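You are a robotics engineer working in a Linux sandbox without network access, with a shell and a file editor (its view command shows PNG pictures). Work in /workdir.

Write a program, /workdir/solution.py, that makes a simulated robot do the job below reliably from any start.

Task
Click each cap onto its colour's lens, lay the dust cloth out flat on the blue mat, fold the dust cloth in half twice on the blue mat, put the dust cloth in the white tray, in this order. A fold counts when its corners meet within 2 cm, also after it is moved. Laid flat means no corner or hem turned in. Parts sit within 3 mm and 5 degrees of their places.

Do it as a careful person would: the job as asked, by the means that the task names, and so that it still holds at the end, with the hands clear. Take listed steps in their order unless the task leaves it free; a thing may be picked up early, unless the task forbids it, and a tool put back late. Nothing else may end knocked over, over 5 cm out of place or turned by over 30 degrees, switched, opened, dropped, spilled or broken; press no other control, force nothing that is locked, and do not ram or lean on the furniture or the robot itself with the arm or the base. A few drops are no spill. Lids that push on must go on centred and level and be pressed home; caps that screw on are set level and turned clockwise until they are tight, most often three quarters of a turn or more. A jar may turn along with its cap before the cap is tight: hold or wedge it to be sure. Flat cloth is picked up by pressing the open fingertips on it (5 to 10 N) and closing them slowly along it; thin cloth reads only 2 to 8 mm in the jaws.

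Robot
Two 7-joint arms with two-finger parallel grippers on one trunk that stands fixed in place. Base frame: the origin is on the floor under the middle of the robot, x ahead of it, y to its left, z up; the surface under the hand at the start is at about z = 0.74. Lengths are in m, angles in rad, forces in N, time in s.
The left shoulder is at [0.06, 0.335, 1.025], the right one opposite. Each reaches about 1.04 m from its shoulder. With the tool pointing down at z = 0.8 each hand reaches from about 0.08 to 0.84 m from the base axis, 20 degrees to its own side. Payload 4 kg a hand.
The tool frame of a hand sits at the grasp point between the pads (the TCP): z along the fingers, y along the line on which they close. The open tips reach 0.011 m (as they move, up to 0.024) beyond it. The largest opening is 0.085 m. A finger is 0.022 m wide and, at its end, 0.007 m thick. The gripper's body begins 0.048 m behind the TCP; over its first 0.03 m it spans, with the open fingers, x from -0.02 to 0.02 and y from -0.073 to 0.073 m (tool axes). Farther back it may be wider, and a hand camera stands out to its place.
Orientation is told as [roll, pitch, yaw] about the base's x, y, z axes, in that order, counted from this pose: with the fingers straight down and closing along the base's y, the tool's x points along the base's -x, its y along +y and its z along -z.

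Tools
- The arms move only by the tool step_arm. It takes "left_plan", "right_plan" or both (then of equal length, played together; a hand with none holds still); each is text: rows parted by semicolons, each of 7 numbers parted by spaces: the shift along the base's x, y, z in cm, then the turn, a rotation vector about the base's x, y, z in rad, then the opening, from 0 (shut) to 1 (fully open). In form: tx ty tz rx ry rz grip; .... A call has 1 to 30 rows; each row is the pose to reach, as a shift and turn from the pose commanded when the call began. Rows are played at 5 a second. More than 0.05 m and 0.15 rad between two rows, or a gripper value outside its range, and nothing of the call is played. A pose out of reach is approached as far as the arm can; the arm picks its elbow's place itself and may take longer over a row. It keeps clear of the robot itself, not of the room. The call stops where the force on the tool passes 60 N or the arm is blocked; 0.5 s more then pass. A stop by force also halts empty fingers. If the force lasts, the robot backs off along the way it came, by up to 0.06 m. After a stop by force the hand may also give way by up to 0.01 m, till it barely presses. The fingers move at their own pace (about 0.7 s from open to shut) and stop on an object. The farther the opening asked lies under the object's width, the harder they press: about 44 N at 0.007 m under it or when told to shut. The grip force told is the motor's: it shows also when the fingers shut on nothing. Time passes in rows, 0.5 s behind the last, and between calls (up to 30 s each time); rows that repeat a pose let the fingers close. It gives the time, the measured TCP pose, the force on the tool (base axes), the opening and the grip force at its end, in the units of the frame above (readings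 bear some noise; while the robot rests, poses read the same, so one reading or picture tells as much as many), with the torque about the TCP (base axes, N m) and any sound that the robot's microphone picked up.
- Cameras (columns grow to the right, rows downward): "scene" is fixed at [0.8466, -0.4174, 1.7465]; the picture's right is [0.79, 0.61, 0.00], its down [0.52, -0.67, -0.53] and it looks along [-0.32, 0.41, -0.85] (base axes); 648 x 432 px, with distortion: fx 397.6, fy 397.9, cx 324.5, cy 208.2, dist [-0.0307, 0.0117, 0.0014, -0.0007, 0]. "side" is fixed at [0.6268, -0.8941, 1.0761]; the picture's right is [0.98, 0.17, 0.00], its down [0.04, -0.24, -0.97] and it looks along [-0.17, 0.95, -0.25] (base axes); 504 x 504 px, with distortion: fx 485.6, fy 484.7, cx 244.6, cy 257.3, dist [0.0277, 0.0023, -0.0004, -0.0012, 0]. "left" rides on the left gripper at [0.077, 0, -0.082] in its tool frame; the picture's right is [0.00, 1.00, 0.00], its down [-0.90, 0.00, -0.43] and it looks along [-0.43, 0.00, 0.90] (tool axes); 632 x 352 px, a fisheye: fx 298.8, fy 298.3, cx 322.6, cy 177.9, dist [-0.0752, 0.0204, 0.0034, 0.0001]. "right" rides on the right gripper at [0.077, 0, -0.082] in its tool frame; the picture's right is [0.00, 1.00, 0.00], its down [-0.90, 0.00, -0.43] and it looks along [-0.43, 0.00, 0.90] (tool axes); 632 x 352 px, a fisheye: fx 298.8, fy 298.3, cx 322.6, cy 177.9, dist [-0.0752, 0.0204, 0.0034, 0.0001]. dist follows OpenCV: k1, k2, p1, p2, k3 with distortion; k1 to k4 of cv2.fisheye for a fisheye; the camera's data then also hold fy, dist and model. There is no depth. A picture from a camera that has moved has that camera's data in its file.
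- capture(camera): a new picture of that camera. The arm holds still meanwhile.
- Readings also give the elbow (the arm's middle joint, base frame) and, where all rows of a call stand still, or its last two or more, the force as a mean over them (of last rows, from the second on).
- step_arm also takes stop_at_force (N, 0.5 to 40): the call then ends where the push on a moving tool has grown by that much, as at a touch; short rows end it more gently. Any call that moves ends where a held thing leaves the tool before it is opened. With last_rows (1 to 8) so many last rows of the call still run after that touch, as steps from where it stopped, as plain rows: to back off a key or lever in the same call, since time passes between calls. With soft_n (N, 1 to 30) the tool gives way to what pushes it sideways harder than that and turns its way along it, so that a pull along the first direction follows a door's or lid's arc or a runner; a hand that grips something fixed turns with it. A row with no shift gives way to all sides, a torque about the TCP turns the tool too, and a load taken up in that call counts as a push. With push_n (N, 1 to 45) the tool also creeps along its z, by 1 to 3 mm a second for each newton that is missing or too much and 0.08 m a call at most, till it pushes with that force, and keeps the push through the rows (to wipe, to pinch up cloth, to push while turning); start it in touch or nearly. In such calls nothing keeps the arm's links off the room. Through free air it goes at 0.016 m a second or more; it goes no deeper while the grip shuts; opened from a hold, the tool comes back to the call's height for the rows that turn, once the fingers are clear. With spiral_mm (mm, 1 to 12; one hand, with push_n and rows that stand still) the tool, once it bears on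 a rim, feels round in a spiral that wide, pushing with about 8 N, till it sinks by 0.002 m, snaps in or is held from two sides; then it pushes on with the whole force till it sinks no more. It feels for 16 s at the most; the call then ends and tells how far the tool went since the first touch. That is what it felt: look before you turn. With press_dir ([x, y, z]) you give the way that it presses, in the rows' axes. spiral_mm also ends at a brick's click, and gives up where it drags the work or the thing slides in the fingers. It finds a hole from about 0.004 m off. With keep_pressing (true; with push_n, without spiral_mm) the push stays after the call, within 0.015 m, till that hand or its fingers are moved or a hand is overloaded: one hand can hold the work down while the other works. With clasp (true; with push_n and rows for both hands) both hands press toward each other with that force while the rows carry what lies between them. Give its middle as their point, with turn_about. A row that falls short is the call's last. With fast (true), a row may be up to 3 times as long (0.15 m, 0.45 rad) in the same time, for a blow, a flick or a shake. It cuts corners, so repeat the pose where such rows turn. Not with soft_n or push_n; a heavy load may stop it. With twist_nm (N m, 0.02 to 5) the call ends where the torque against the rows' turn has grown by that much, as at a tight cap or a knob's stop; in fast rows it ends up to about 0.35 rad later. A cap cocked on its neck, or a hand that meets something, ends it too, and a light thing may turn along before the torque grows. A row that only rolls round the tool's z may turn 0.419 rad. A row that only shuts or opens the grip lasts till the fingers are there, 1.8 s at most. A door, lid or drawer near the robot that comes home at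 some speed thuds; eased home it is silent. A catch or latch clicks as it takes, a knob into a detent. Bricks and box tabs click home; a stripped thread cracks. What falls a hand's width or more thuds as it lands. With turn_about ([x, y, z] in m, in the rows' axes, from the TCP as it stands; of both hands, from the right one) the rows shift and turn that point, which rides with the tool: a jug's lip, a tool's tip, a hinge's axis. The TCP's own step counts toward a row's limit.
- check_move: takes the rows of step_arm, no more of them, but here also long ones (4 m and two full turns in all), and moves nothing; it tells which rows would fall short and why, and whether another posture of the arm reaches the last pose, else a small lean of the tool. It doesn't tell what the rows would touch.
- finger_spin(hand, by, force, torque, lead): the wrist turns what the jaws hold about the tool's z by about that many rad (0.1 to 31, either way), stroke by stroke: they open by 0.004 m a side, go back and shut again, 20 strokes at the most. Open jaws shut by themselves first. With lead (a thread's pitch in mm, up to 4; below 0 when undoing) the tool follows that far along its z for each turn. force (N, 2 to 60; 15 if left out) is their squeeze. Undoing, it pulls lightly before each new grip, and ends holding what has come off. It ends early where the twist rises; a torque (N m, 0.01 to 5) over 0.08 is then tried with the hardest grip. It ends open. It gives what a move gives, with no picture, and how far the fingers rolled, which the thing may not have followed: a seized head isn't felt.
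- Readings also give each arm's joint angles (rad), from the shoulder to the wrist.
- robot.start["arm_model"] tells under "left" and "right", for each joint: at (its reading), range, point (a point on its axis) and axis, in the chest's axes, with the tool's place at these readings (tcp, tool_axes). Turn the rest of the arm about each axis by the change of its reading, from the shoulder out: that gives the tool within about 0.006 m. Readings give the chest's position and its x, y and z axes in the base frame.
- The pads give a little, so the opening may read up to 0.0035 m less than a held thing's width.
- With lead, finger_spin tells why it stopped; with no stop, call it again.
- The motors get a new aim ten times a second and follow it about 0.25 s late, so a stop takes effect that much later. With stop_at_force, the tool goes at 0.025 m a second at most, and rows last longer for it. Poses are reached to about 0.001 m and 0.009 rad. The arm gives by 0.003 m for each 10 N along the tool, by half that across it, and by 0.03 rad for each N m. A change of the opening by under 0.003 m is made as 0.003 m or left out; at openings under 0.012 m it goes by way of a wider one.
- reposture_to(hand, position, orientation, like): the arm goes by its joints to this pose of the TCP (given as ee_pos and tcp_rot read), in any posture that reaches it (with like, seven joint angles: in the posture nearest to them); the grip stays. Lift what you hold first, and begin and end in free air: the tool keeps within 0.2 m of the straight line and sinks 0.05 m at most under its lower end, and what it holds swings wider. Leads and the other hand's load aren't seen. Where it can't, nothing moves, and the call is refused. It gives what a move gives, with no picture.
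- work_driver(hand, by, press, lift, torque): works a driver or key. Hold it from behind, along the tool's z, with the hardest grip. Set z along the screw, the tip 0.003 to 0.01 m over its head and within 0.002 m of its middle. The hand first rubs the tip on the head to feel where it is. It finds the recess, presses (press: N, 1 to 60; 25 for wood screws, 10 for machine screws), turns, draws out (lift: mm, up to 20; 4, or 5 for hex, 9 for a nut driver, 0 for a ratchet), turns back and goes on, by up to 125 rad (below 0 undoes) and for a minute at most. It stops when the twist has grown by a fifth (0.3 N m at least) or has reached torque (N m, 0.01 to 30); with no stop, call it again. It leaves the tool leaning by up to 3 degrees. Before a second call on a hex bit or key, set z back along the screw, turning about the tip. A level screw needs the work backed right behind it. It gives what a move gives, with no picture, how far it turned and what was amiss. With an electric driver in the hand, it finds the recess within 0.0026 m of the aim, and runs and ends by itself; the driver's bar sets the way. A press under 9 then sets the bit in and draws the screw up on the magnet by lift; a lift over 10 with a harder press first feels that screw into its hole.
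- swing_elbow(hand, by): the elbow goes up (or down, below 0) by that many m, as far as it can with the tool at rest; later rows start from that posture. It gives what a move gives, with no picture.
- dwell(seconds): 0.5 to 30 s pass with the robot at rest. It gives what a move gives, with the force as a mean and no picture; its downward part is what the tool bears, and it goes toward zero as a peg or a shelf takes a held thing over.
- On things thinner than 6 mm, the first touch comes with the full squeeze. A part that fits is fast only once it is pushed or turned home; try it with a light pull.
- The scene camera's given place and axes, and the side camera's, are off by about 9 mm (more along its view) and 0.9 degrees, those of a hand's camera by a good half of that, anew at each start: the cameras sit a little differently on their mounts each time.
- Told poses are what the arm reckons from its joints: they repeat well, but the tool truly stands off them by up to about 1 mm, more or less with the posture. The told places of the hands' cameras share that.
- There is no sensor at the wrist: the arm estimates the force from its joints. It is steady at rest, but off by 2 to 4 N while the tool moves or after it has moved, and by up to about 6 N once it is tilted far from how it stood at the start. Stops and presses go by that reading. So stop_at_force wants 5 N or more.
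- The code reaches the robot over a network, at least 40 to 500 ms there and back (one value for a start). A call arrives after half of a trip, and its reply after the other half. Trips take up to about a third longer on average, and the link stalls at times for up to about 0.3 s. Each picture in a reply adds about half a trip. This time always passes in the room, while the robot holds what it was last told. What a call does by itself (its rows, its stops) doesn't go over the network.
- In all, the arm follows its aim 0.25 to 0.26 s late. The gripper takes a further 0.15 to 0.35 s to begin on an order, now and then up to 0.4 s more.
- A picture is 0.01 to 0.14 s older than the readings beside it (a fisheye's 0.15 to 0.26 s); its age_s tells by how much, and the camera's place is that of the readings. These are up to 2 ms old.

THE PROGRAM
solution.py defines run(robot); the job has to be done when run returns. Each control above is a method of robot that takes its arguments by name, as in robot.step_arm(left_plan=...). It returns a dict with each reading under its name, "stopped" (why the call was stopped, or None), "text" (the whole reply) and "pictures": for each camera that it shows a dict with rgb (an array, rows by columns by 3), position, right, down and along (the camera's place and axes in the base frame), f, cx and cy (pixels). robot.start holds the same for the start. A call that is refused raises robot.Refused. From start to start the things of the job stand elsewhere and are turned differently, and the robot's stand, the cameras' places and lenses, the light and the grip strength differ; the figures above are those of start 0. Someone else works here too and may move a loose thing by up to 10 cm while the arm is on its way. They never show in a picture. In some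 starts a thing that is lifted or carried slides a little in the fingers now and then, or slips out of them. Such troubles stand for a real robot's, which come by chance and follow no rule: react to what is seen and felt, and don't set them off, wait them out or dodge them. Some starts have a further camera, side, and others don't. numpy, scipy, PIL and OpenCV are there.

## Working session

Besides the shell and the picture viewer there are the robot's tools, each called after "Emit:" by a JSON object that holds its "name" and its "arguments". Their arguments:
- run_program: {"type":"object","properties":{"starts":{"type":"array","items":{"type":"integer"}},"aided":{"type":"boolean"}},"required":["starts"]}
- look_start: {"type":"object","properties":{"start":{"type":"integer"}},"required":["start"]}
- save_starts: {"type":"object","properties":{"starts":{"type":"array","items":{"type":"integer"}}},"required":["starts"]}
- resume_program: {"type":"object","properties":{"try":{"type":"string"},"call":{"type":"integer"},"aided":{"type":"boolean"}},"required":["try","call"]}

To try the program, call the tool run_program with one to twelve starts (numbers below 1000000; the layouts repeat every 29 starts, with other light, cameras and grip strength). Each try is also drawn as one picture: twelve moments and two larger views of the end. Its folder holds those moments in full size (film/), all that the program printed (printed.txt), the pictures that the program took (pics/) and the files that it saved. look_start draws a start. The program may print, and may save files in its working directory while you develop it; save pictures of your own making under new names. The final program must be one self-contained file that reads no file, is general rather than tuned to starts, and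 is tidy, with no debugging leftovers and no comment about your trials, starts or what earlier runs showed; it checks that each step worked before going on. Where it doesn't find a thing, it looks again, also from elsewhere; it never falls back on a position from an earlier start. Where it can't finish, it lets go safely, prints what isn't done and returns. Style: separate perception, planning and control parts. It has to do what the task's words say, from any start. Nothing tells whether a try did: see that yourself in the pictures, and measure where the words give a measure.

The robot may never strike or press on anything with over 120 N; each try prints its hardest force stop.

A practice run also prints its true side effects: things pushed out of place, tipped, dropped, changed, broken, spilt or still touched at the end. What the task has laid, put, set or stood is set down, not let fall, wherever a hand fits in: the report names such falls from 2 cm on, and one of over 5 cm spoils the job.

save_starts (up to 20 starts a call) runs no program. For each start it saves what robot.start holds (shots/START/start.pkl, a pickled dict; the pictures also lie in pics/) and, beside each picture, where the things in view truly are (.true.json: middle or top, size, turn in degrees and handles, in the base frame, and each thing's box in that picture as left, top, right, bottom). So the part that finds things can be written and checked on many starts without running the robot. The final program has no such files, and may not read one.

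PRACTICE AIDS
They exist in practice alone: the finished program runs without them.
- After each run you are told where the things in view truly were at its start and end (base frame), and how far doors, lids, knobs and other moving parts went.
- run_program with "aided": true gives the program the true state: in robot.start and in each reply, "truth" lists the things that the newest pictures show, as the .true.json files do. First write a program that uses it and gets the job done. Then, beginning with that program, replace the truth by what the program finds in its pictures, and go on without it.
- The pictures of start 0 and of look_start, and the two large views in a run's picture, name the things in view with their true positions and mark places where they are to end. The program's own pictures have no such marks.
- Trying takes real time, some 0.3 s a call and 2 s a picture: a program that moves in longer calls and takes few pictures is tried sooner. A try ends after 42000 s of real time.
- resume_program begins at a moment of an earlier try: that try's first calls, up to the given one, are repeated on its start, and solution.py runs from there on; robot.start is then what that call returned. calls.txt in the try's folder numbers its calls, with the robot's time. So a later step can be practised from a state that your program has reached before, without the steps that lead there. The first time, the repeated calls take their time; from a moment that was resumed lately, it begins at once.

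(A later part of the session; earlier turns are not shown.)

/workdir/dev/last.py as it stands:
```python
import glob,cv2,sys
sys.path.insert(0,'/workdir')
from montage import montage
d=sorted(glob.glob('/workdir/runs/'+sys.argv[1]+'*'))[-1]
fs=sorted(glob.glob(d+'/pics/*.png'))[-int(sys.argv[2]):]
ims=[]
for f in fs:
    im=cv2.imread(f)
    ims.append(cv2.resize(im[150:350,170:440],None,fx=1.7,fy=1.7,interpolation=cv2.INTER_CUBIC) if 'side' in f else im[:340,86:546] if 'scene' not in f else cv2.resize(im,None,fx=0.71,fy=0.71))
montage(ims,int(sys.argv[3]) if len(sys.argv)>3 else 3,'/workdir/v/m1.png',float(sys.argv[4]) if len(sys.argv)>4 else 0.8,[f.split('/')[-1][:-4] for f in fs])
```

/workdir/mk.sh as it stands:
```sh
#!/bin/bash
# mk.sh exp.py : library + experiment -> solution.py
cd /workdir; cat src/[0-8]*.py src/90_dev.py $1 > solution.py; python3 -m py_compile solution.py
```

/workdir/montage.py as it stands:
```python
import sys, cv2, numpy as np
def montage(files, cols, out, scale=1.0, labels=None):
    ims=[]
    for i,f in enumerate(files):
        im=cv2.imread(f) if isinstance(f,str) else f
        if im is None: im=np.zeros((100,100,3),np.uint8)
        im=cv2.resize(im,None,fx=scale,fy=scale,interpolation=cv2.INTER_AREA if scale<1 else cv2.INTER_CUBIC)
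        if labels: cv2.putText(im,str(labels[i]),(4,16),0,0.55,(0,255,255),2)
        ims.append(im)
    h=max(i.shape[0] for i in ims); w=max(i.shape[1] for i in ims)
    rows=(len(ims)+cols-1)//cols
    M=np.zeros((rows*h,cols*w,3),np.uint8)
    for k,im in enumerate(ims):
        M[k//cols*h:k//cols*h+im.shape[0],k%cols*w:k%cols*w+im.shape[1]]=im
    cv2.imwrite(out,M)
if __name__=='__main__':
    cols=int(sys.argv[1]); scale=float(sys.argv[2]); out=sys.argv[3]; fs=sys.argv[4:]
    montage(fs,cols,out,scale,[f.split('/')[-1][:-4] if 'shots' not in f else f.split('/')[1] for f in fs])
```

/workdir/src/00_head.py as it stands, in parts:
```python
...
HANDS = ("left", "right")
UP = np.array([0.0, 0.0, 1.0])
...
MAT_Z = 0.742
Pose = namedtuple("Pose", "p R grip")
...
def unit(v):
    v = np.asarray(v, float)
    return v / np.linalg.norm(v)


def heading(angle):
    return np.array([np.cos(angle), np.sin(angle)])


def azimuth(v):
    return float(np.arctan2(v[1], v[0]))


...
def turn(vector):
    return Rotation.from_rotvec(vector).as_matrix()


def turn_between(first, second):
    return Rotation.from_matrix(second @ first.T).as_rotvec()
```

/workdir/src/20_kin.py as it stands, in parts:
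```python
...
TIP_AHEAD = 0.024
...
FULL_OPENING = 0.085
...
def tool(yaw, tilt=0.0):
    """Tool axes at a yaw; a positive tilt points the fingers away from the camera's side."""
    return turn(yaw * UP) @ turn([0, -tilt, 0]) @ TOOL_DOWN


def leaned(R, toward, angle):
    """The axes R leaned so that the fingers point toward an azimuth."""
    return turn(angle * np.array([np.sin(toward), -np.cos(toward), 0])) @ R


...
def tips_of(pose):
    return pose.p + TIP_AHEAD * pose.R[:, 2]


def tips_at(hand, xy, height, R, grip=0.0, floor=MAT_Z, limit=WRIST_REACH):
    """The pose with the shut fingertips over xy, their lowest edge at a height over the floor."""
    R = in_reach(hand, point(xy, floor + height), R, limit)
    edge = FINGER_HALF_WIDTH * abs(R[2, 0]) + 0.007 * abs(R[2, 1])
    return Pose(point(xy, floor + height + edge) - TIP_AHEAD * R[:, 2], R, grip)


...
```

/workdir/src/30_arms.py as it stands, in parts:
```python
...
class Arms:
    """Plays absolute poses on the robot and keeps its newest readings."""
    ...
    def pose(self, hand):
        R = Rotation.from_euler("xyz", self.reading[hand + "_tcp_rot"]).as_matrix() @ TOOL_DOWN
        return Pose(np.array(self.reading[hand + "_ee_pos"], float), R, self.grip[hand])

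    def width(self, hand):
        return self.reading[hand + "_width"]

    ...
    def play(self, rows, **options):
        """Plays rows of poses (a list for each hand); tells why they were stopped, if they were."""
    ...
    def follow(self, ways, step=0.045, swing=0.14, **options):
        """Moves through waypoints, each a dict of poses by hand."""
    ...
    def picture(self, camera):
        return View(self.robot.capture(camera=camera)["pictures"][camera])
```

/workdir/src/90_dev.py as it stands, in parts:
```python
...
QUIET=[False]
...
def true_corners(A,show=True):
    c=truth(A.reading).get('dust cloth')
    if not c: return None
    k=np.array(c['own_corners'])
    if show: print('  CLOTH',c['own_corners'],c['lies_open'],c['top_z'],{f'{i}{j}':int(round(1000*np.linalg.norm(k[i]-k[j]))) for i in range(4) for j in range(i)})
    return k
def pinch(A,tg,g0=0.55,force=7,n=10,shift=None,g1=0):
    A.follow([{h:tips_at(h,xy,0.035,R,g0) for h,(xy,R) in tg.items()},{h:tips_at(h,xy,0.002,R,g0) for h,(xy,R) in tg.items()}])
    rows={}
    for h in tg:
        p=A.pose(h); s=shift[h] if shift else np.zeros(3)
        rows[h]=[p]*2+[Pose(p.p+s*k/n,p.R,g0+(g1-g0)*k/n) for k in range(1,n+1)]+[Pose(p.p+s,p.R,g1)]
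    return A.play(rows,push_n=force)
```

View /workdir/v/m1.png

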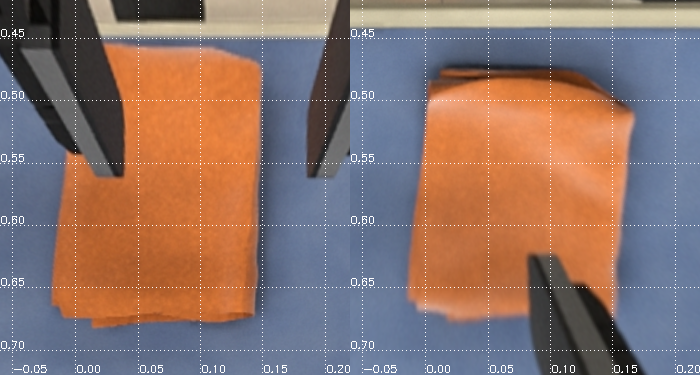

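```bash
cd /workdir && cat > exp/t2.py <<'EOF'
def run(robot):
    A=Arms(robot); A.grip={'left':0.6,'right':0.6}; QUIET[0]=True
    true_corners(A)
    d=unit([-0.79,0.61]); yaw=azimuth(d)-np.pi/2; R=tool(yaw)
    C=np.array([0.485,0.145])
    A.follow([{'right':Pose(np.array([0.50,-0.2,0.95]),tool(0),1),'left':tips_at('left',C-0.012*d,0.12,R,0.6)}])
    QUIET[0]=False
    pinch(A,{'left':(C-0.014*d,R)},g0=0.6,force=7,n=4)
    true_corners(A); A.picture('left'); A.picture('side')
    T=tips_of(A.pose('left'))[:2]
    A.follow([{'left':tips_at('left',T-0.02*d,0.1,R)},{'left':tips_at('left',T-0.1*d,0.28,R)}],step=0.03)
    true_corners(A); A.picture('side'); A.picture('scene')
    tc=np.array([0.618,0.49]); R2=tool(yaw+np.radians(7)); d=heading(azimuth(d)+np.radians(7))
    A.follow([{'left':tips_at('left',tc-0.09*d,0.29,R2)}],step=0.035)
    true_corners(A)
    az=azimuth(d)
    A.follow([{'left':tips_at('left',tc-0.075*d,0.235,R2)},{'left':tips_at('left',tc+0.0*d,0.16,leaned(R2,az+np.pi,0.2))},{'left':tips_at('left',tc+0.08*d,0.07,leaned(R2,az+np.pi,0.4))},{'left':tips_at('left',tc+0.105*d,0.03,leaned(R2,az+np.pi,0.5))}],step=0.03)
    true_corners(A); A.picture('scene')
    p=A.pose('left')
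    A.play({'left':[Pose(p.p,p.R,0.3)]})
    A.follow([{'left':Pose(p.p+[0,0,0.06],p.R,0.3)},{'left':tips_at('left',[0.6,0.49],0.16,tool(0.2),1)}])
    true_corners(A); A.picture('left')
EOF
./mk.sh exp/t2.py
```

```text
(no output)
```

Emit:
{"name": "resume_program", "arguments": {"try": "026", "call": 59, "aided": true}}

```text
refused: try: one of 016_start0, 017_start0, 018_start0, 019_start0, 020_start0, 021_start0, 022_start0, 023_start0, 024_start0, 025_start0, 026_start0, 027_start0
```

Emit:
{"name": "resume_program", "arguments": {"try": "026_start0", "call": 59, "aided": true}}

```text
start 0: the program ran to its end; ended at 144 s after 14 calls; force stops 0; side effects: none; picture: runs/028_start0/film.png
truly, at the start (base frame, m): purple lens cap middle [0.678, -0.304, 0.746], turned -99.0 degrees; red lens cap middle [0.549, -0.31, 0.746], turned -93.0 degrees; yellow lens cap middle [0.474, -0.306, 0.746], turned -72.0 degrees; green lens cap middle [0.754, -0.298, 0.746], turned -80.0 degrees; blue lens cap middle [0.472, -0.378, 0.746], turned 99.0 degrees; dust cloth middle [0.632, 0.123, 0.751], its own corners [[0.472, -0.053, 0.743], [0.631, -0.012, 0.743], [0.796, 0.29, 0.761], [0.654, 0.249, 0.743]], 39% lying open; blue mat top [0.675, 0.09, 0.742], turned -90.0 degrees; white tray top [0.618, 0.49, 0.744], turned -83.0 degrees; chamber cover middle [0.58, -0.47, 0.757], turned -90.0 degrees; scrap tray middle [0.72, -0.47, 0.751], turned -90.0 degrees
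truly, at the end (base frame, m): purple lens cap middle [0.678, -0.304, 0.746], turned -99.0 degrees; red lens cap middle [0.549, -0.31, 0.746], turned -93.0 degrees; yellow lens cap middle [0.474, -0.306, 0.746], turned -72.0 degrees; green lens cap middle [0.754, -0.298, 0.746], turned -80.0 degrees; blue lens cap middle [0.472, -0.378, 0.746], turned 99.0 degrees; dust cloth middle [0.595, 0.506, 0.761], its own corners [[0.661, 0.414, 0.745], [0.676, 0.506, 0.745], [0.67, 0.445, 0.745], [0.648, 0.406, 0.745]], 23% lying open; blue mat top [0.675, 0.09, 0.742], turned -90.0 degrees; white tray top [0.618, 0.49, 0.744], turned -83.0 degrees; white tray middle [0.618, 0.49, 0.755], turned -83.0 degrees; chamber cover middle [0.58, -0.47, 0.757], turned -90.0 degrees; scrap tray middle [0.72, -0.47, 0.751], turned -90.0 degrees
  CLOTH [[0.667, -0.004, 0.743], [0.675, 0.019, 0.743], [0.652, -0.007, 0.743], [0.658, -0.012, 0.744]] 0.27 0.776 {'10': 24, '20': 15, '21': 35, '30': 12, '31': 35, '32': 8}
  step 7s t=119.7 gap 0.183   l [0.4965, 0.137, 0.7679] [0.0, 0.005, 0.915] F[-0.1, -0.6, 2.0] w0.0507 g0
  step 65s t=127.7 gap 0.201  {'push_n': 7} l [0.4965, 0.1362, 0.769] [-0.003, 0.002, 0.915] F[-0.9, -0.9, 7.0] w0.0036 g9
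  CLOTH [[0.652, 0.008, 0.746], [0.667, 0.027, 0.743], [0.644, 0.001, 0.743], [0.648, -0.003, 0.744]] 0.25 0.781 {'10': 24, '20': 11, '21': 35, '30': 12, '31': 36, '32': 6}
  step 29s t=131.5 gap 0.144   l [0.5758, 0.0754, 1.0435] [0.002, 0.005, 0.917] F[0.2, -1.0, 0.0] w0.0031 g9
  CLOTH [[0.584, 0.043, 0.828], [0.613, 0.108, 0.815], [0.582, 0.056, 0.814], [0.576, 0.044, 0.812]] 0.11 1.04 {'10': 72, '20': 19, '21': 61, '30': 18, '31': 74, '32': 14}
  step 26s t=135.4 gap 0.176   l [0.6939, 0.4436, 1.056] [-0.03, -0.024, 1.033] F[-1.6, -0.9, 1.7] w0.0031 g8
  CLOTH [[0.698, 0.419, 0.84], [0.707, 0.496, 0.828], [0.695, 0.433, 0.827], [0.681, 0.426, 0.825]] 0.12 1.053 {'10': 78, '20': 19, '21': 64, '30': 24, '31': 75, '32': 16}
  step 18s t=138.9 gap 0.512   l [0.5186, 0.5496, 0.7969] [-0.499, -0.005, 1.037] F[-0.3, -1.5, 0.6] w0.0031 g8
  CLOTH [[0.661, 0.429, 0.745], [0.676, 0.507, 0.745], [0.669, 0.447, 0.747], [0.654, 0.415, 0.745]] 0.22 0.796 {'10': 79, '20': 20, '21': 60, '30': 16, '31': 95, '32': 35}
  step 10s t=140.7 gap 0.627   l [0.5185, 0.5497, 0.7968] [-0.498, -0.005, 1.037] F[-0.6, -1.8, 0.8] w0.0252 g0
  step 6s t=143.2 gap 0.563   l [0.5999, 0.4908, 0.9256] [0.004, 0.0, 0.201] F[-1.8, 0.1, 0.2] w0.0853 g0
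  CLOTH [[0.661, 0.414, 0.745], [0.676, 0.506, 0.745], [0.67, 0.445, 0.745], [0.648, 0.406, 0.745]] 0.23 0.796 {'10': 93, '20': 32, '21': 61, '30': 15, '31': 104, '32': 45}
```

```bash
cd /workdir && cat > exp/t3.py <<'EOF'
def run(robot):
    A=Arms(robot); A.grip={'left':0.6,'right':0.6}; QUIET[0]=True
    d=unit([-0.79,0.61]); yaw=azimuth(d)-np.pi/2; R=tool(yaw)
    C=np.array([0.485,0.145])
    A.follow([{'right':Pose(np.array([0.50,-0.2,0.95]),tool(0),1),'left':tips_at('left',C-0.012*d,0.12,R,0.6)}])
    pinch(A,{'left':(C-0.014*d,R)},g0=0.6,force=7,n=4)
    true_corners(A)
    p=tips_of(A.pose('left'))[:2]; tail=p-0.156*d
    for goal,z in (((0.52,0.20),0.04),((0.61,0.33),0.06),((0.62,0.44),0.06),((0.53,0.55),0.05)):
        ways=[]; z0=tips_of(A.pose('left'))[2]-MAT_Z
        n=int(np.ceil(np.linalg.norm(np.array(goal)-p)/0.02)); p0=p.copy()
        for k in range(1,n+1):
            p=p0+(np.array(goal)-p0)*k/n; d=unit(p-tail); tail=p-0.156*d
            ways.append({'left':tips_at('left',p,z0+(z-z0)*k/n,tool(azimuth(d)-np.pi/2))})
        A.follow(ways); k=true_corners(A); print('model',np.degrees(azimuth(d)),'true',np.degrees(azimuth(p-k.mean(0)[:2]))); A.picture('side')
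    p=A.pose('left')
    A.play({'left':[Pose(p.p,p.R,0.3)]})
    A.follow([{'left':Pose(p.p+[0,0,0.06],p.R,0.3)},{'left':tips_at('left',[0.6,0.49],0.16,tool(0.2),1)}])
    true_corners(A); A.picture('left')
EOF
./mk.sh exp/t3.py
```

```text
(no output)
```

Emit:
{"name": "resume_program", "arguments": {"try": "026_start0", "call": 59, "aided": true}}

```text
start 0: the program ran to its end; ended at 141 s after 14 calls; force stops 0; side effects: none; picture: runs/029_start0/film.png
truly, at the start (base frame, m): purple lens cap middle [0.678, -0.304, 0.746], turned -99.0 degrees; red lens cap middle [0.549, -0.31, 0.746], turned -93.0 degrees; yellow lens cap middle [0.474, -0.306, 0.746], turned -72.0 degrees; green lens cap middle [0.754, -0.298, 0.746], turned -80.0 degrees; blue lens cap middle [0.472, -0.378, 0.746], turned 99.0 degrees; dust cloth middle [0.632, 0.123, 0.751], its own corners [[0.472, -0.053, 0.743], [0.631, -0.012, 0.743], [0.796, 0.29, 0.761], [0.654, 0.249, 0.743]], 39% lying open; blue mat top [0.675, 0.09, 0.742], turned -90.0 degrees; white tray top [0.618, 0.49, 0.744], turned -83.0 degrees; chamber cover middle [0.58, -0.47, 0.757], turned -90.0 degrees; scrap tray middle [0.72, -0.47, 0.751], turned -90.0 degrees
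truly, at the end (base frame, m): purple lens cap middle [0.678, -0.304, 0.746], turned -99.0 degrees; red lens cap middle [0.549, -0.31, 0.746], turned -93.0 degrees; yellow lens cap middle [0.474, -0.306, 0.746], turned -72.0 degrees; green lens cap middle [0.754, -0.298, 0.746], turned -80.0 degrees; blue lens cap middle [0.472, -0.378, 0.746], turned 99.0 degrees; dust cloth middle [0.571, 0.486, 0.752], its own corners [[0.623, 0.387, 0.762], [0.653, 0.399, 0.748], [0.62, 0.386, 0.752], [0.617, 0.386, 0.762]], 26% lying open; blue mat top [0.675, 0.09, 0.742], turned -90.0 degrees; white tray top [0.618, 0.49, 0.744], turned -83.0 degrees; white tray middle [0.618, 0.49, 0.755], turned -83.0 degrees; chamber cover middle [0.58, -0.47, 0.757], turned -90.0 degrees; scrap tray middle [0.72, -0.47, 0.751], turned -90.0 degrees
  CLOTH [[0.651, 0.008, 0.747], [0.667, 0.027, 0.743], [0.644, 0.001, 0.743], [0.649, -0.004, 0.745]] 0.25 0.782 {'10': 25, '20': 11, '21': 35, '30': 12, '31': 36, '32': 7}
  CLOTH [[0.612, 0.032, 0.747], [0.635, 0.041, 0.743], [0.604, 0.026, 0.743], [0.605, 0.021, 0.744]] 0.25 0.799 {'10': 25, '20': 11, '21': 34, '30': 13, '31': 36, '32': 5}
model 120.63911136350015 true 118.94001269283933
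  CLOTH [[0.574, 0.156, 0.747], [0.599, 0.148, 0.743], [0.565, 0.157, 0.743], [0.562, 0.152, 0.744]] 0.24 0.821 {'10': 27, '20': 10, '21': 35, '30': 13, '31': 37, '32': 6}
model 82.59020657385513 true 78.79920221211556
  CLOTH [[0.605, 0.254, 0.747], [0.63, 0.249, 0.743], [0.596, 0.254, 0.743], [0.594, 0.248, 0.744]] 0.24 0.821 {'10': 26, '20': 10, '21': 34, '30': 13, '31': 36, '32': 6}
model 83.6710471829908 true 85.83349511445131
  CLOTH [[0.623, 0.388, 0.762], [0.653, 0.399, 0.749], [0.62, 0.386, 0.752], [0.617, 0.386, 0.762]] 0.24 0.811 {'10': 34, '20': 11, '21': 36, '30': 6, '31': 40, '32': 10}
model 109.30366592161904 true 121.51265003606777
  CLOTH [[0.623, 0.387, 0.762], [0.653, 0.399, 0.748], [0.62, 0.386, 0.752], [0.617, 0.386, 0.762]] 0.26 0.79 {'10': 35, '20': 10, '21': 36, '30': 6, '31': 41, '32': 10}
```

```bash
cd /workdir && python3 dev/last.py 029 4 2 0.8
```

```text
(no output)
```

View /workdir/v/m1.png

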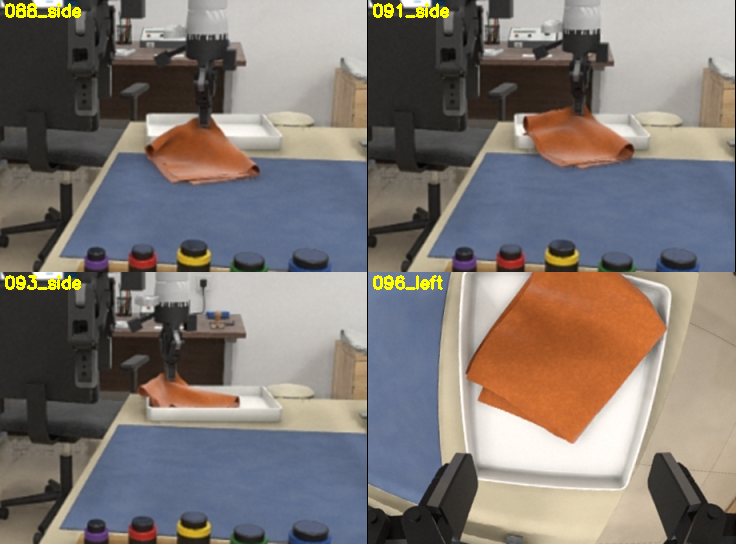

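```bash
cd /workdir && cat runs/026_start0/calls.txt | sed -n 22,32p; ls runs/; sed -n '/^def run/,$p' runs/012_start0/solution.py; cat runs/012_start0/printed.txt | cut -c1-220 | head -30; grep CLOTH runs/011_start0/printed.txt
```

```text
22 45.6 s capture
23 48.9 s step_arm
24 49.2 s capture
25 49.6 s capture
26 52.8 s step_arm
27 54.2 s step_arm
28 56.0 s step_arm
29 57.2 s step_arm
30 60.5 s step_arm
31 61.7 s step_arm
32 70.1 s step_arm
003_start0
004_start0
005_start0
006_start0
007_start0
008_start0
009_start0
010_start0
011_start0
012_start0
013_start0
014_start0
015_start0
016_start0
017_start0
018_start0
019_start0
020_start0
021_start0
022_start0
023_start0
024_start0
025_start0
026_start0
027_start0
028_start0
029_start0
def run(robot):
    A=Arms(robot); A.grip={'left':0,'right':0.5}
    c=sides(A)
    ex=(c[0]-c[3]+c[1]-c[2])[:2]; ex/=np.linalg.norm(ex); ey=np.array([-ex[1],ex[0]]); th=np.arctan2(ex[1],ex[0])
    R={'left':yawR(th+np.pi/2),'right':yawR(th-np.pi/2)}
    s={'left':(c[1,:2]+c[2,:2])/2-0.02*ey,'right':(c[0,:2]+c[3,:2])/2+0.02*ey}
    path(A,[{h:(tcp_edge(s[h],R[h],0.06),R[h],0.55) for h in HANDS}],step=0.045,astep=0.145)
    pinch4(A,{h:(s[h],R[h],(0,0)) for h in HANDS},g0=0.55)
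    sides(A)
    w=np.linalg.norm(s['left']-s['right'])/2; yc=0.02
    def both(x,z,g=0,t=0):
        RR={'left':lean(yawR(np.pi/2),0,t),'right':lean(yawR(-np.pi/2),0,t)}
        return {h:(tips([x,yc+k*w],RR[h],z),RR[h],g) for h,k in (('left',1),('right',-1))}
    path(A,[{h:(A.pos(h)+[0,0,0.05],R[h],0) for h in HANDS},both(0.67,0.19,0,0.1),both(0.75,0.19,0,0.35)],step=0.025)
    sides(A); A.cap('side');A.cap('left')
    path(A,[both(0.68,0.14,0,0.35),both(0.53,0.03,0,0.5),both(0.49,0.01,0,0.6)],step=0.025)
    sides(A); A.cap('side');A.cap('left');A.cap('right')
    path(A,[both(0.49,0.012,0.3,0.6),both(0.46,0.05,0.3,0.6)])
    c=look(A,0.56); A.cap('side'); print('GAP',np.round(1000*(c[0]-c[3])),np.round(1000*(c[1]-c[2])))
([[0.876, -0.101, 0.743], [0.844, 0.191, 0.743], [0.455, 0.154, 0.743], [0.483, -0.141, 0.743]], 1.0, 0.747) [0.294, 0.391, 0.296, 0.395, 0.492, 0.49]
step 2.8 s t 60.5 None [] {'left': ([0.651, 0.1528, 0.8252], [0.004, -0.003, 1.677], [0.9, -0.3, 1.1], 0.0468), 'right': ([0.6777, -0.1015, 0.8257], [0.002, -0.002, -1.469], [-1.8, 0.4, 0.6], 0.0468)}
step 1.9 s t 61.7 None [] {'left': ([0.6525, 0.1518, 0.7681], [0.0, -0.002, 1.662], [0.0, -0.7, 0.8], 0.0468), 'right': ([0.678, -0.1013, 0.7679], [-0.002, 0.005, -1.47], [0.0, 0.3, 0.1], 0.0468)}
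step 29.8 s t 70.1 None [] {'left': ([0.6536, 0.1515, 0.7672], [-0.005, 0.002, 1.672], [-1.7, -1.0, 8.9], 0.0023), 'right': ([0.6787, -0.1002, 0.7674], [0.002, -0.004, -1.479], [-1.4, 1.0, 7.3], 0.0023)}
([[0.857, -0.107, 0.743], [0.83, 0.187, 0.743], [0.472, 0.154, 0.743], [0.508, -0.143, 0.743]], 0.91, 0.763) [0.295, 0.36, 0.299, 0.351, 0.465, 0.461]
step 14.4 s t 73.3 None [] {'left': ([0.7404, 0.148, 0.9526], [-0.346, -0.002, 1.569], [-1.1, -0.9, -1.6], 0.0023), 'right': ([0.7405, -0.1089, 0.9535], [0.344, 0.001, -1.568], [0.5, 0.4, 0.2], 0.0023)}
([[0.748, -0.132, 0.757], [0.747, 0.162, 0.753], [0.744, 0.166, 0.746], [0.725, -0.118, 0.75]], 0.1, 0.945) [0.294, 0.009, 0.285, 0.028, 0.298, 0.281]
cap side 1.8 None
cap left 3.1 None
step 20.8 s t 78.3 None [] {'left': ([0.4765, 0.148, 0.7756], [-0.6, 0.001, 1.573], [-1.2, -2.2, -0.8], 0.0023), 'right': ([0.4763, -0.1063, 0.7752], [0.6, -0.002, -1.567], [-0.8, 1.5, 0.9], 0.0023)}
([[0.669, -0.132, 0.744], [0.671, 0.164, 0.744], [0.665, 0.17, 0.743], [0.667, -0.126, 0.743]], 0.52, 0.769) [0.296, 0.009, 0.296, 0.006, 0.302, 0.29]
cap side 2.7 None
cap left 3.5 None
cap right 3.3 None
step 6.8 s t 81.0 None [] {'left': ([0.4462, 0.1472, 0.8154], [-0.599, 0.002, 1.572], [0.6, -1.6, -1.3], 0.0255), 'right': ([0.4465, -0.1082, 0.8153], [0.601, 0.002, -1.576], [-0.8, -0.6, -0.2], 0.0255)}
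step 3.8 s t 86.0 None [] {'left': ([0.5602, 0.1605, 0.9811], [-0.005, 0.25, -0.004], [-0.2, 0.4, 1.4], 0.0515), 'right': ([0.5597, -0.0999, 0.9806], [0.006, 0.256, 0.005], [-0.1, -1.2, 1.3], 0.0515)}
([[0.668, -0.132, 0.744], [0.671, 0.164, 0.744], [0.665, 0.17, 0.743], [0.667, -0.126, 0.743]], 0.54, 0.758) [0.296, 0.009, 0.296, 0.006, 0.302, 0.29]
cap left 1.3 None
cap right 1.0 None
cap side 1.0 None
GAP [ 1. -6.  1.] [ 6. -6.  1.]
```

```bash
cd /workdir && cat > exp/g1.py <<'EOF'
def chk(A,hand,poses):
    now=A.pose(hand)
    plan="; ".join(" ".join("%.4f"%v for v in [*(100*(p.p-now.p)),*turn_between(now.R,p.R),p.grip]) for p in poses)
    print('CHECK',A.robot.check_move(**{hand+'_plan':plan})['text'][:400])
def run(robot):
    A=Arms(robot); A.grip={'left':0,'right':0.5}; QUIET[0]=True
    c=true_corners(A)[:,:2]
    ex=unit(c[0]-c[3]+c[1]-c[2]); ey=np.array([-ex[1],ex[0]]); th=azimuth(ex)
    R={'left':tool(th+np.pi/2),'right':tool(th-np.pi/2)}
    s={'left':(c[1]+c[2])/2-0.02*ey,'right':(c[0]+c[3])/2+0.02*ey}
    A.follow([{h:tips_at(h,s[h],0.06,R[h],0.55) for h in HANDS}])
    pinch(A,{h:(s[h],R[h]) for h in HANDS},g0=0.55,n=5); print(A.width('left'),A.width('right'))
    w=np.linalg.norm(s['left']-s['right'])/2-0.001; yc=0.05
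    def both(x,z,g=0,t=0):
        RR={'left':leaned(tool(np.pi/2),np.pi,t),'right':leaned(tool(-np.pi/2),np.pi,t)}
        return {h:tips_at(h,[x,yc+k*w],z,RR[h],g) for h,k in (('left',1),('right',-1))}
    A.follow([{h:Pose(A.pose(h).p+0.05*UP,R[h],0) for h in HANDS},both(0.64,0.20),both(0.40,0.20),both(0.41,0.13)],step=0.03)
    true_corners(A); A.picture('side')
    A.follow([both(0.53,0.04,0,0.3),both(0.586,0.01,0,0.5)],step=0.025)
    true_corners(A); A.picture('side')
    A.follow([both(0.586,0.012,0.3,0.5),both(0.61,0.05,0.3,0.5)],step=0.03)
    A.follow([{'left':tips_at('left',[0.56,0.2],0.17,tool(np.pi/2),1),'right':tips_at('right',[0.47,0.0],0.17,tool(-np.pi/2),1)}])
    true_corners(A); A.picture('left'); A.picture('right'); A.picture('side')
    for y in (-0.13,0.0,0.1):
        for t in (0.8,1.1):
            chk(A,'right',[Pose(np.array([0.40,y,0.85]),leaned(tool(-np.pi/2),0,t),0.4),Pose(np.array([0.41,y,0.75]),leaned(tool(-np.pi/2),0,t),0.4)])
EOF
./mk.sh exp/g1.py
```

```text
(no output)
```

Emit:
{"name": "resume_program", "arguments": {"try": "026_start0", "call": 29, "aided": true}}

```text
start 0: the program ran to its end; ended at 90 s after 18 calls; force stops 0; side effects: none; picture: runs/030_start0/film.png
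truly, at the start (base frame, m): purple lens cap middle [0.678, -0.304, 0.746], turned -99.0 degrees; red lens cap middle [0.549, -0.31, 0.746], turned -93.0 degrees; yellow lens cap middle [0.474, -0.306, 0.746], turned -72.0 degrees; green lens cap middle [0.754, -0.298, 0.746], turned -80.0 degrees; blue lens cap middle [0.472, -0.378, 0.746], turned 99.0 degrees; dust cloth middle [0.632, 0.123, 0.751], its own corners [[0.472, -0.053, 0.743], [0.631, -0.012, 0.743], [0.796, 0.29, 0.761], [0.654, 0.249, 0.743]], 39% lying open; blue mat top [0.675, 0.09, 0.742], turned -90.0 degrees; white tray top [0.618, 0.49, 0.744], turned -83.0 degrees; chamber cover middle [0.58, -0.47, 0.757], turned -90.0 degrees; scrap tray middle [0.72, -0.47, 0.751], turned -90.0 degrees
truly, at the end (base frame, m): purple lens cap middle [0.678, -0.304, 0.746], turned -99.0 degrees; red lens cap middle [0.549, -0.31, 0.746], turned -93.0 degrees; yellow lens cap middle [0.474, -0.306, 0.746], turned -72.0 degrees; green lens cap middle [0.754, -0.298, 0.746], turned -80.0 degrees; blue lens cap middle [0.472, -0.378, 0.746], turned 99.0 degrees; dust cloth middle [0.501, 0.048, 0.743], its own corners [[0.409, -0.104, 0.736], [0.409, 0.192, 0.727], [0.408, 0.195, 0.73], [0.41, -0.1, 0.738]], 51% lying open; blue mat top [0.675, 0.09, 0.742], turned -90.0 degrees; white tray top [0.618, 0.49, 0.744], turned -83.0 degrees; white tray middle [0.618, 0.49, 0.755], turned -83.0 degrees
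  CLOTH [[0.876, -0.101, 0.743], [0.844, 0.191, 0.743], [0.455, 0.154, 0.743], [0.483, -0.141, 0.743]] 1.0 0.747 {'10': 294, '20': 492, '21': 391, '30': 395, '31': 490, '32': 296}
0.0023 0.0023
  CLOTH [[0.401, -0.101, 0.69], [0.402, 0.193, 0.687], [0.396, 0.199, 0.686], [0.383, -0.089, 0.686]] 0.09 0.885 {'10': 294, '20': 300, '21': 9, '30': 22, '31': 283, '32': 288}
  CLOTH [[0.408, -0.104, 0.736], [0.408, 0.192, 0.727], [0.408, 0.195, 0.73], [0.41, -0.1, 0.738]] 0.51 0.768 {'10': 296, '20': 299, '21': 4, '30': 5, '31': 292, '32': 295}
  CLOTH [[0.409, -0.104, 0.736], [0.409, 0.192, 0.727], [0.408, 0.195, 0.73], [0.41, -0.1, 0.738]] 0.51 0.759 {'10': 296, '20': 299, '21': 4, '30': 5, '31': 292, '32': 295}
CHECK every row is in reach
CHECK right hand would fall short: row 1, 2 (row 1: joint 4 at its end (1 is at the shoulder); short by 0.022 m and 0.14 rad; another posture of the arm reaches the last pose)
CHECK every row is in reach
CHECK every row is in reach
CHECK every row is in reach
CHECK every row is in reach
```

```bash
cd /workdir && python3 dev/last.py 030 5 3 0.8; tail -3 runs/030_start0/calls.txt
```

```text
45 89.4 s check_move
46 89.7 s check_move
47 90.0 s check_move
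```

View /workdir/v/m1.png

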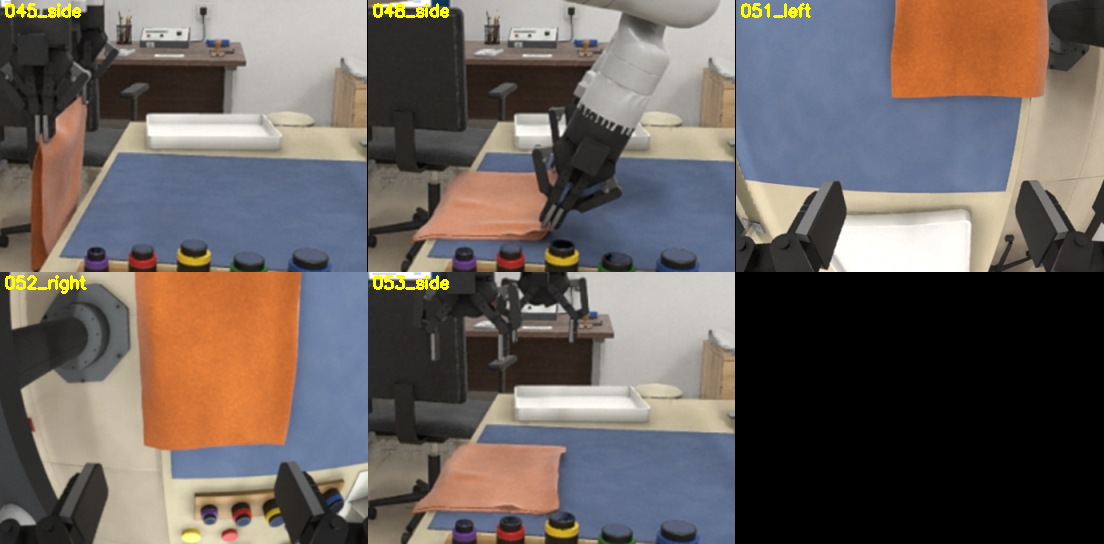

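```bash
cd /workdir && cat > exp/g2.py <<'EOF'
def lower_tip_at(p,R,grip):
    w=grip*FULL_OPENING; n=R[:,1]*np.sign(R[2,1])
    return Pose(np.array(p)+n*w/2-(TIP_AHEAD-0.013*grip**2)*R[:,2],R,grip)
def run(robot):
    A=Arms(robot); A.grip={'left':1,'right':1}; QUIET[0]=True
    c=true_corners(A)
    ym=c[:,1].mean(); edge=0.43
    RN=leaned(tool(-np.pi/2),0,0.9); RC=tool(0)
    A.follow([{'right':lower_tip_at([0.39,ym,0.85],RN,0.7),'left':tips_at('left',[0.597,ym+0.03],0.12,RC,0.55)},
              {'right':lower_tip_at([0.385,ym,0.715],RN,0.7)},{'right':lower_tip_at([edge-0.006,ym,0.715],RN,0.7)}])
    A.picture('right')
    QUIET[0]=False
    A.follow([{'right':lower_tip_at([edge-0.006,ym,0.748],RN,g)} for g in (0.7,0.55,0.4,0.25,0.1,0,0,0)],step=0.015)
    true_corners(A); A.picture('right'); A.picture('side')
    pinch(A,{'left':((0.597,ym),RC)},g0=0.55,n=5,force=8)
    true_corners(A); A.picture('left'); QUIET[0]=True
    span=tips_of(A.pose('left'))[0]-tips_of(A.pose('right'))[0]-0.002
    def at(x,y,z,t=0,tn=0.7,g=0):
        return {'right':tips_at('right',[x,y],z,leaned(leaned(tool(-np.pi/2),0,tn),-np.pi/2,t),g),'left':tips_at('left',[x+span,y],z,leaned(RC,-np.pi/2,t),g)}
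    A.follow([at(0.43,ym,0.05,0,0.9),at(0.45,ym,0.16),at(0.52,-0.05,0.16)],step=0.03)
    true_corners(A); A.picture('side');A.picture('scene'); print(A.width('left'),A.width('right'))
    A.follow([at(0.52,-0.02,0.13),at(0.52,0.07,0.095,0.2),at(0.52,0.16,0.03,0.5),at(0.52,0.20,0.012,0.6)],step=0.035)
    true_corners(A); A.picture('side')
    e=at(0.52,0.20,0.012,0.6,g=0.15); A.play({h:[e[h]] for h in HANDS})
    A.follow([{h:Pose(e[h].p-0.05*e[h].R[:,2],e[h].R,0.15) for h in HANDS}],step=0.025)
    A.follow([{'left':tips_at('left',[0.64,0.2],0.17,tool(0.3),1),'right':tips_at('right',[0.45,0.0],0.17,tool(-np.pi/2,0),1)}])
    true_corners(A); A.picture('left'); A.picture('side')
EOF
./mk.sh exp/g2.py
```

```text
(no output)
```

Emit:
{"name": "resume_program", "arguments": {"try": "030_start0", "call": 41, "aided": true}}

```text
start 0: the program ran to its end; ended at 121 s after 18 calls; force stops 0; side effects: none; picture: runs/031_start0/film.png
truly, at the start (base frame, m): purple lens cap middle [0.678, -0.304, 0.746], turned -99.0 degrees; red lens cap middle [0.549, -0.31, 0.746], turned -93.0 degrees; yellow lens cap middle [0.474, -0.306, 0.746], turned -72.0 degrees; green lens cap middle [0.754, -0.298, 0.746], turned -80.0 degrees; blue lens cap middle [0.472, -0.378, 0.746], turned 99.0 degrees; dust cloth middle [0.632, 0.123, 0.751], its own corners [[0.472, -0.053, 0.743], [0.631, -0.012, 0.743], [0.796, 0.29, 0.761], [0.654, 0.249, 0.743]], 39% lying open; blue mat top [0.675, 0.09, 0.742], turned -90.0 degrees; white tray top [0.618, 0.49, 0.744], turned -83.0 degrees; chamber cover middle [0.58, -0.47, 0.757], turned -90.0 degrees; scrap tray middle [0.72, -0.47, 0.751], turned -90.0 degrees
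truly, at the end (base frame, m): purple lens cap middle [0.678, -0.304, 0.746], turned -99.0 degrees; red lens cap middle [0.549, -0.31, 0.746], turned -93.0 degrees; yellow lens cap middle [0.474, -0.306, 0.746], turned -72.0 degrees; green lens cap middle [0.754, -0.298, 0.746], turned -80.0 degrees; blue lens cap middle [0.472, -0.378, 0.746], turned 99.0 degrees; dust cloth middle [0.625, 0.119, 0.754], its own corners [[0.677, -0.037, 0.749], [0.604, 0.149, 0.743], [0.468, 0.104, 0.743], [0.51, 0.078, 0.745]], 39% lying open; blue mat top [0.675, 0.09, 0.742], turned -90.0 degrees; white tray top [0.618, 0.49, 0.744], turned -83.0 degrees; white tray middle [0.618, 0.49, 0.755], turned -83.0 degrees
  CLOTH [[0.409, -0.104, 0.736], [0.409, 0.192, 0.727], [0.408, 0.195, 0.73], [0.41, -0.1, 0.738]] 0.51 0.759 {'10': 296, '20': 299, '21': 4, '30': 5, '31': 292, '32': 295}
  step 158s t=96.2 gap 0.122   r [0.4053, 0.0448, 0.7634] [0.904, 0.003, -1.569] F[-0.2, 2.3, -0.2] w0.0104 g44
  CLOTH [[0.407, -0.102, 0.736], [0.405, 0.189, 0.732], [0.402, 0.191, 0.739], [0.405, -0.092, 0.737]] 0.51 0.763 {'10': 291, '20': 293, '21': 8, '30': 10, '31': 281, '32': 283}
  step 17s t=98.6 gap 0.079   l [0.597, 0.0452, 0.7677] [0.002, -0.005, -0.003] F[0.2, 0.1, 2.1] w0.0468 g0
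  step 59s t=106.8 gap 0.078  {'push_n': 8} l [0.5984, 0.0461, 0.7673] [0.002, -0.005, -0.002] F[-0.2, 0.7, 8.5] w0.0013 g12
  CLOTH [[0.432, -0.103, 0.743], [0.423, 0.189, 0.739], [0.421, 0.193, 0.745], [0.43, -0.093, 0.744]] 0.47 0.763 {'10': 292, '20': 296, '21': 7, '30': 10, '31': 282, '32': 286}
  CLOTH [[0.592, -0.102, 0.745], [0.604, 0.098, 0.743], [0.466, -0.019, 0.802], [0.502, -0.08, 0.789]] 0.23 0.922 {'10': 200, '20': 161, '21': 190, '30': 103, '31': 210, '32': 72}
0.0013 0.0104
  CLOTH [[0.677, -0.035, 0.749], [0.604, 0.149, 0.743], [0.468, 0.105, 0.744], [0.51, 0.077, 0.745]] 0.37 0.779 {'10': 198, '20': 252, '21': 143, '30': 201, '31': 118, '32': 50}
  CLOTH [[0.677, -0.037, 0.749], [0.604, 0.149, 0.743], [0.468, 0.104, 0.743], [0.51, 0.078, 0.745]] 0.39 0.78 {'10': 200, '20': 252, '21': 143, '30': 203, '31': 118, '32': 49}
```

```bash
cd /workdir && python3 dev/last.py 031 9 3 0.8; tail -3 runs/031_start0/calls.txt
```

```text
57 119.9 s step_arm
58 120.1 s capture
59 120.5 s capture
```

View /workdir/v/m1.png

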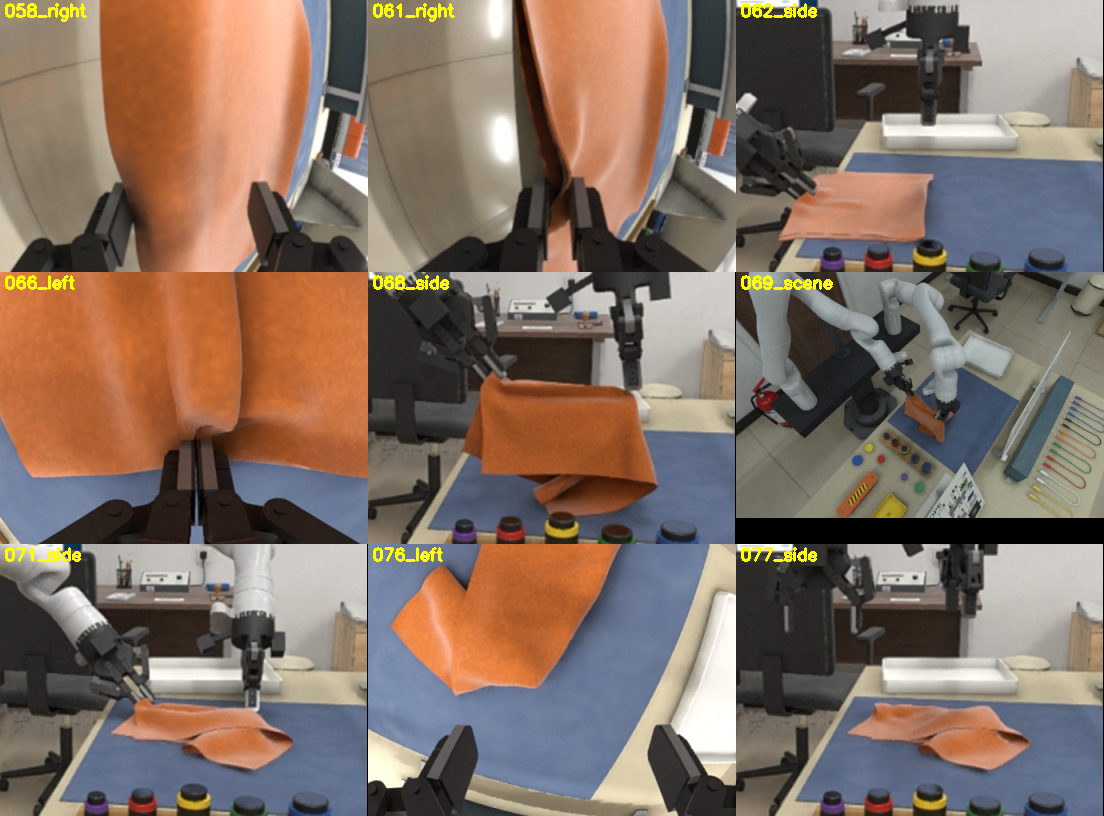

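```bash
cd /workdir && python3 -c "
import cv2
from montage import montage
ims=[cv2.resize(cv2.imread('runs/031_start0/pics/'+f)[130:352,200:440],None,fx=2,fy=2,interpolation=cv2.INTER_CUBIC) for f in ['058_right.png','061_right.png','066_left.png']]
ims=[cv2.convertScaleAbs(i,alpha=1.4,beta=10) for i in ims]
montage(ims,3,'v/m1.png',0.85)"
```

```text
(no output)
```

View /workdir/v/m1.png

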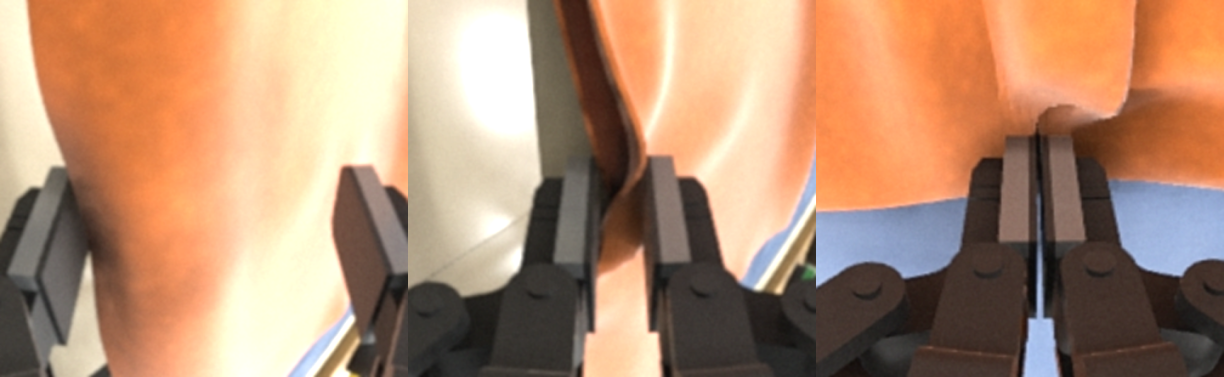

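```bash
cd /workdir && cat >> src/90_dev.py <<'EOF'
def chk(A,hand,poses):
    now=A.pose(hand)
    plan="; ".join(" ".join("%.4f"%v for v in [*(100*(p.p-now.p)),*turn_between(now.R,p.R),p.grip]) for p in poses)
    t=A.robot.check_move(**{hand+'_plan':plan})['text']
    return 'ok' if t.startswith('every') else t[26:200]
def lower_tip_at(p,R,grip):
    w=grip*FULL_OPENING; n=R[:,1]*np.sign(R[2,1])
    return Pose(np.array(p)+n*w/2-(TIP_AHEAD-0.013*grip**2)*R[:,2],R,grip)
EOF
cat > exp/g2.py <<'EOF'
def run(robot):
    A=Arms(robot); A.grip={'left':1,'right':1}; QUIET[0]=True
    c=true_corners(A)
    ym=c[:,1].mean()-0.015; edge=0.43
    def hand(t,az): return turn(az*UP)@leaned(tool(-np.pi/2),0,t)
    for y in (-0.03,0.05,0.15):
        for t,az in ((1.4,0),(1.4,0.35),(1.55,0.5),(1.25,0.2)):
            print(y,t,az,chk(A,'right',[lower_tip_at([0.42,y,0.83],hand(0.8,az),0.6),lower_tip_at([0.39,y,0.72],hand(t,az),0.6),lower_tip_at([0.44,y,0.75],hand(t,az),0.3)]))
    RN=hand(1.4,0.3); RC=tool(np.pi/2)
    A.follow([{'right':lower_tip_at([0.41,ym,0.83],hand(0.8,0.3),0.6),'left':tips_at('left',[0.60,ym+0.03],0.12,RC,0.5)},
              {'right':lower_tip_at([0.385,ym,0.717],RN,0.6)},{'right':lower_tip_at([edge-0.007,ym,0.717],RN,0.6)}])
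    A.picture('right')
    QUIET[0]=False
    A.follow([{'right':lower_tip_at([edge-0.009,ym,0.735],RN,0.6)},{'right':lower_tip_at([edge-0.009,ym,0.753],RN,0.45)},{'right':lower_tip_at([edge+0.005,ym,0.753],RN,0.3)}],step=0.006)
    A.picture('right')
    A.follow([{'right':lower_tip_at([edge+0.005,ym,0.753],RN,g)} for g in (0.2,0.1,0,0,0)])
    true_corners(A); A.picture('right'); A.picture('side')
    w=0.5*FULL_OPENING
    pinch(A,{'left':((0.603-0.022+w/2,ym),RC)},g0=0.5,n=5,force=7,shift={'left':np.array([-w/2,0,0])})
    true_corners(A); A.picture('left'); A.picture('side'); QUIET[0]=True
    span=tips_of(A.pose('left'))[0]-tips_of(A.pose('right'))[0]-0.002
    def at(x,y,z,tn=0.8,az=0,g=0):
        return {'right':tips_at('right',[x,y],z,hand(tn,az),g),'left':tips_at('left',[x+span,y],z-0.005,RC,g)}
    A.follow([at(0.435,ym,0.05,1.3,0.2),at(0.45,ym,0.17,0.9),at(0.52,-0.05,0.17,0.9)],step=0.03)
    true_corners(A); A.picture('side'); print(A.width('left'),A.width('right'))
    A.follow([at(0.52,-0.02,0.14),at(0.52,0.07,0.10),at(0.52,0.16,0.035),at(0.52,0.19,0.015)],step=0.035)
    true_corners(A); A.picture('side')
    e=at(0.52,0.19,0.015,g=0.15); A.play({h:[e[h]] for h in HANDS})
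    A.follow([{h:Pose(e[h].p-0.05*e[h].R[:,2],e[h].R,0.15) for h in HANDS}],step=0.025)
    A.follow([{'left':tips_at('left',[0.64,0.15],0.2,tool(0.3),1),'right':tips_at('right',[0.45,-0.1],0.17,tool(-np.pi/2,0),1)}])
    true_corners(A); A.picture('left')
EOF
./mk.sh exp/g2.py
```

```text
(no output)
```

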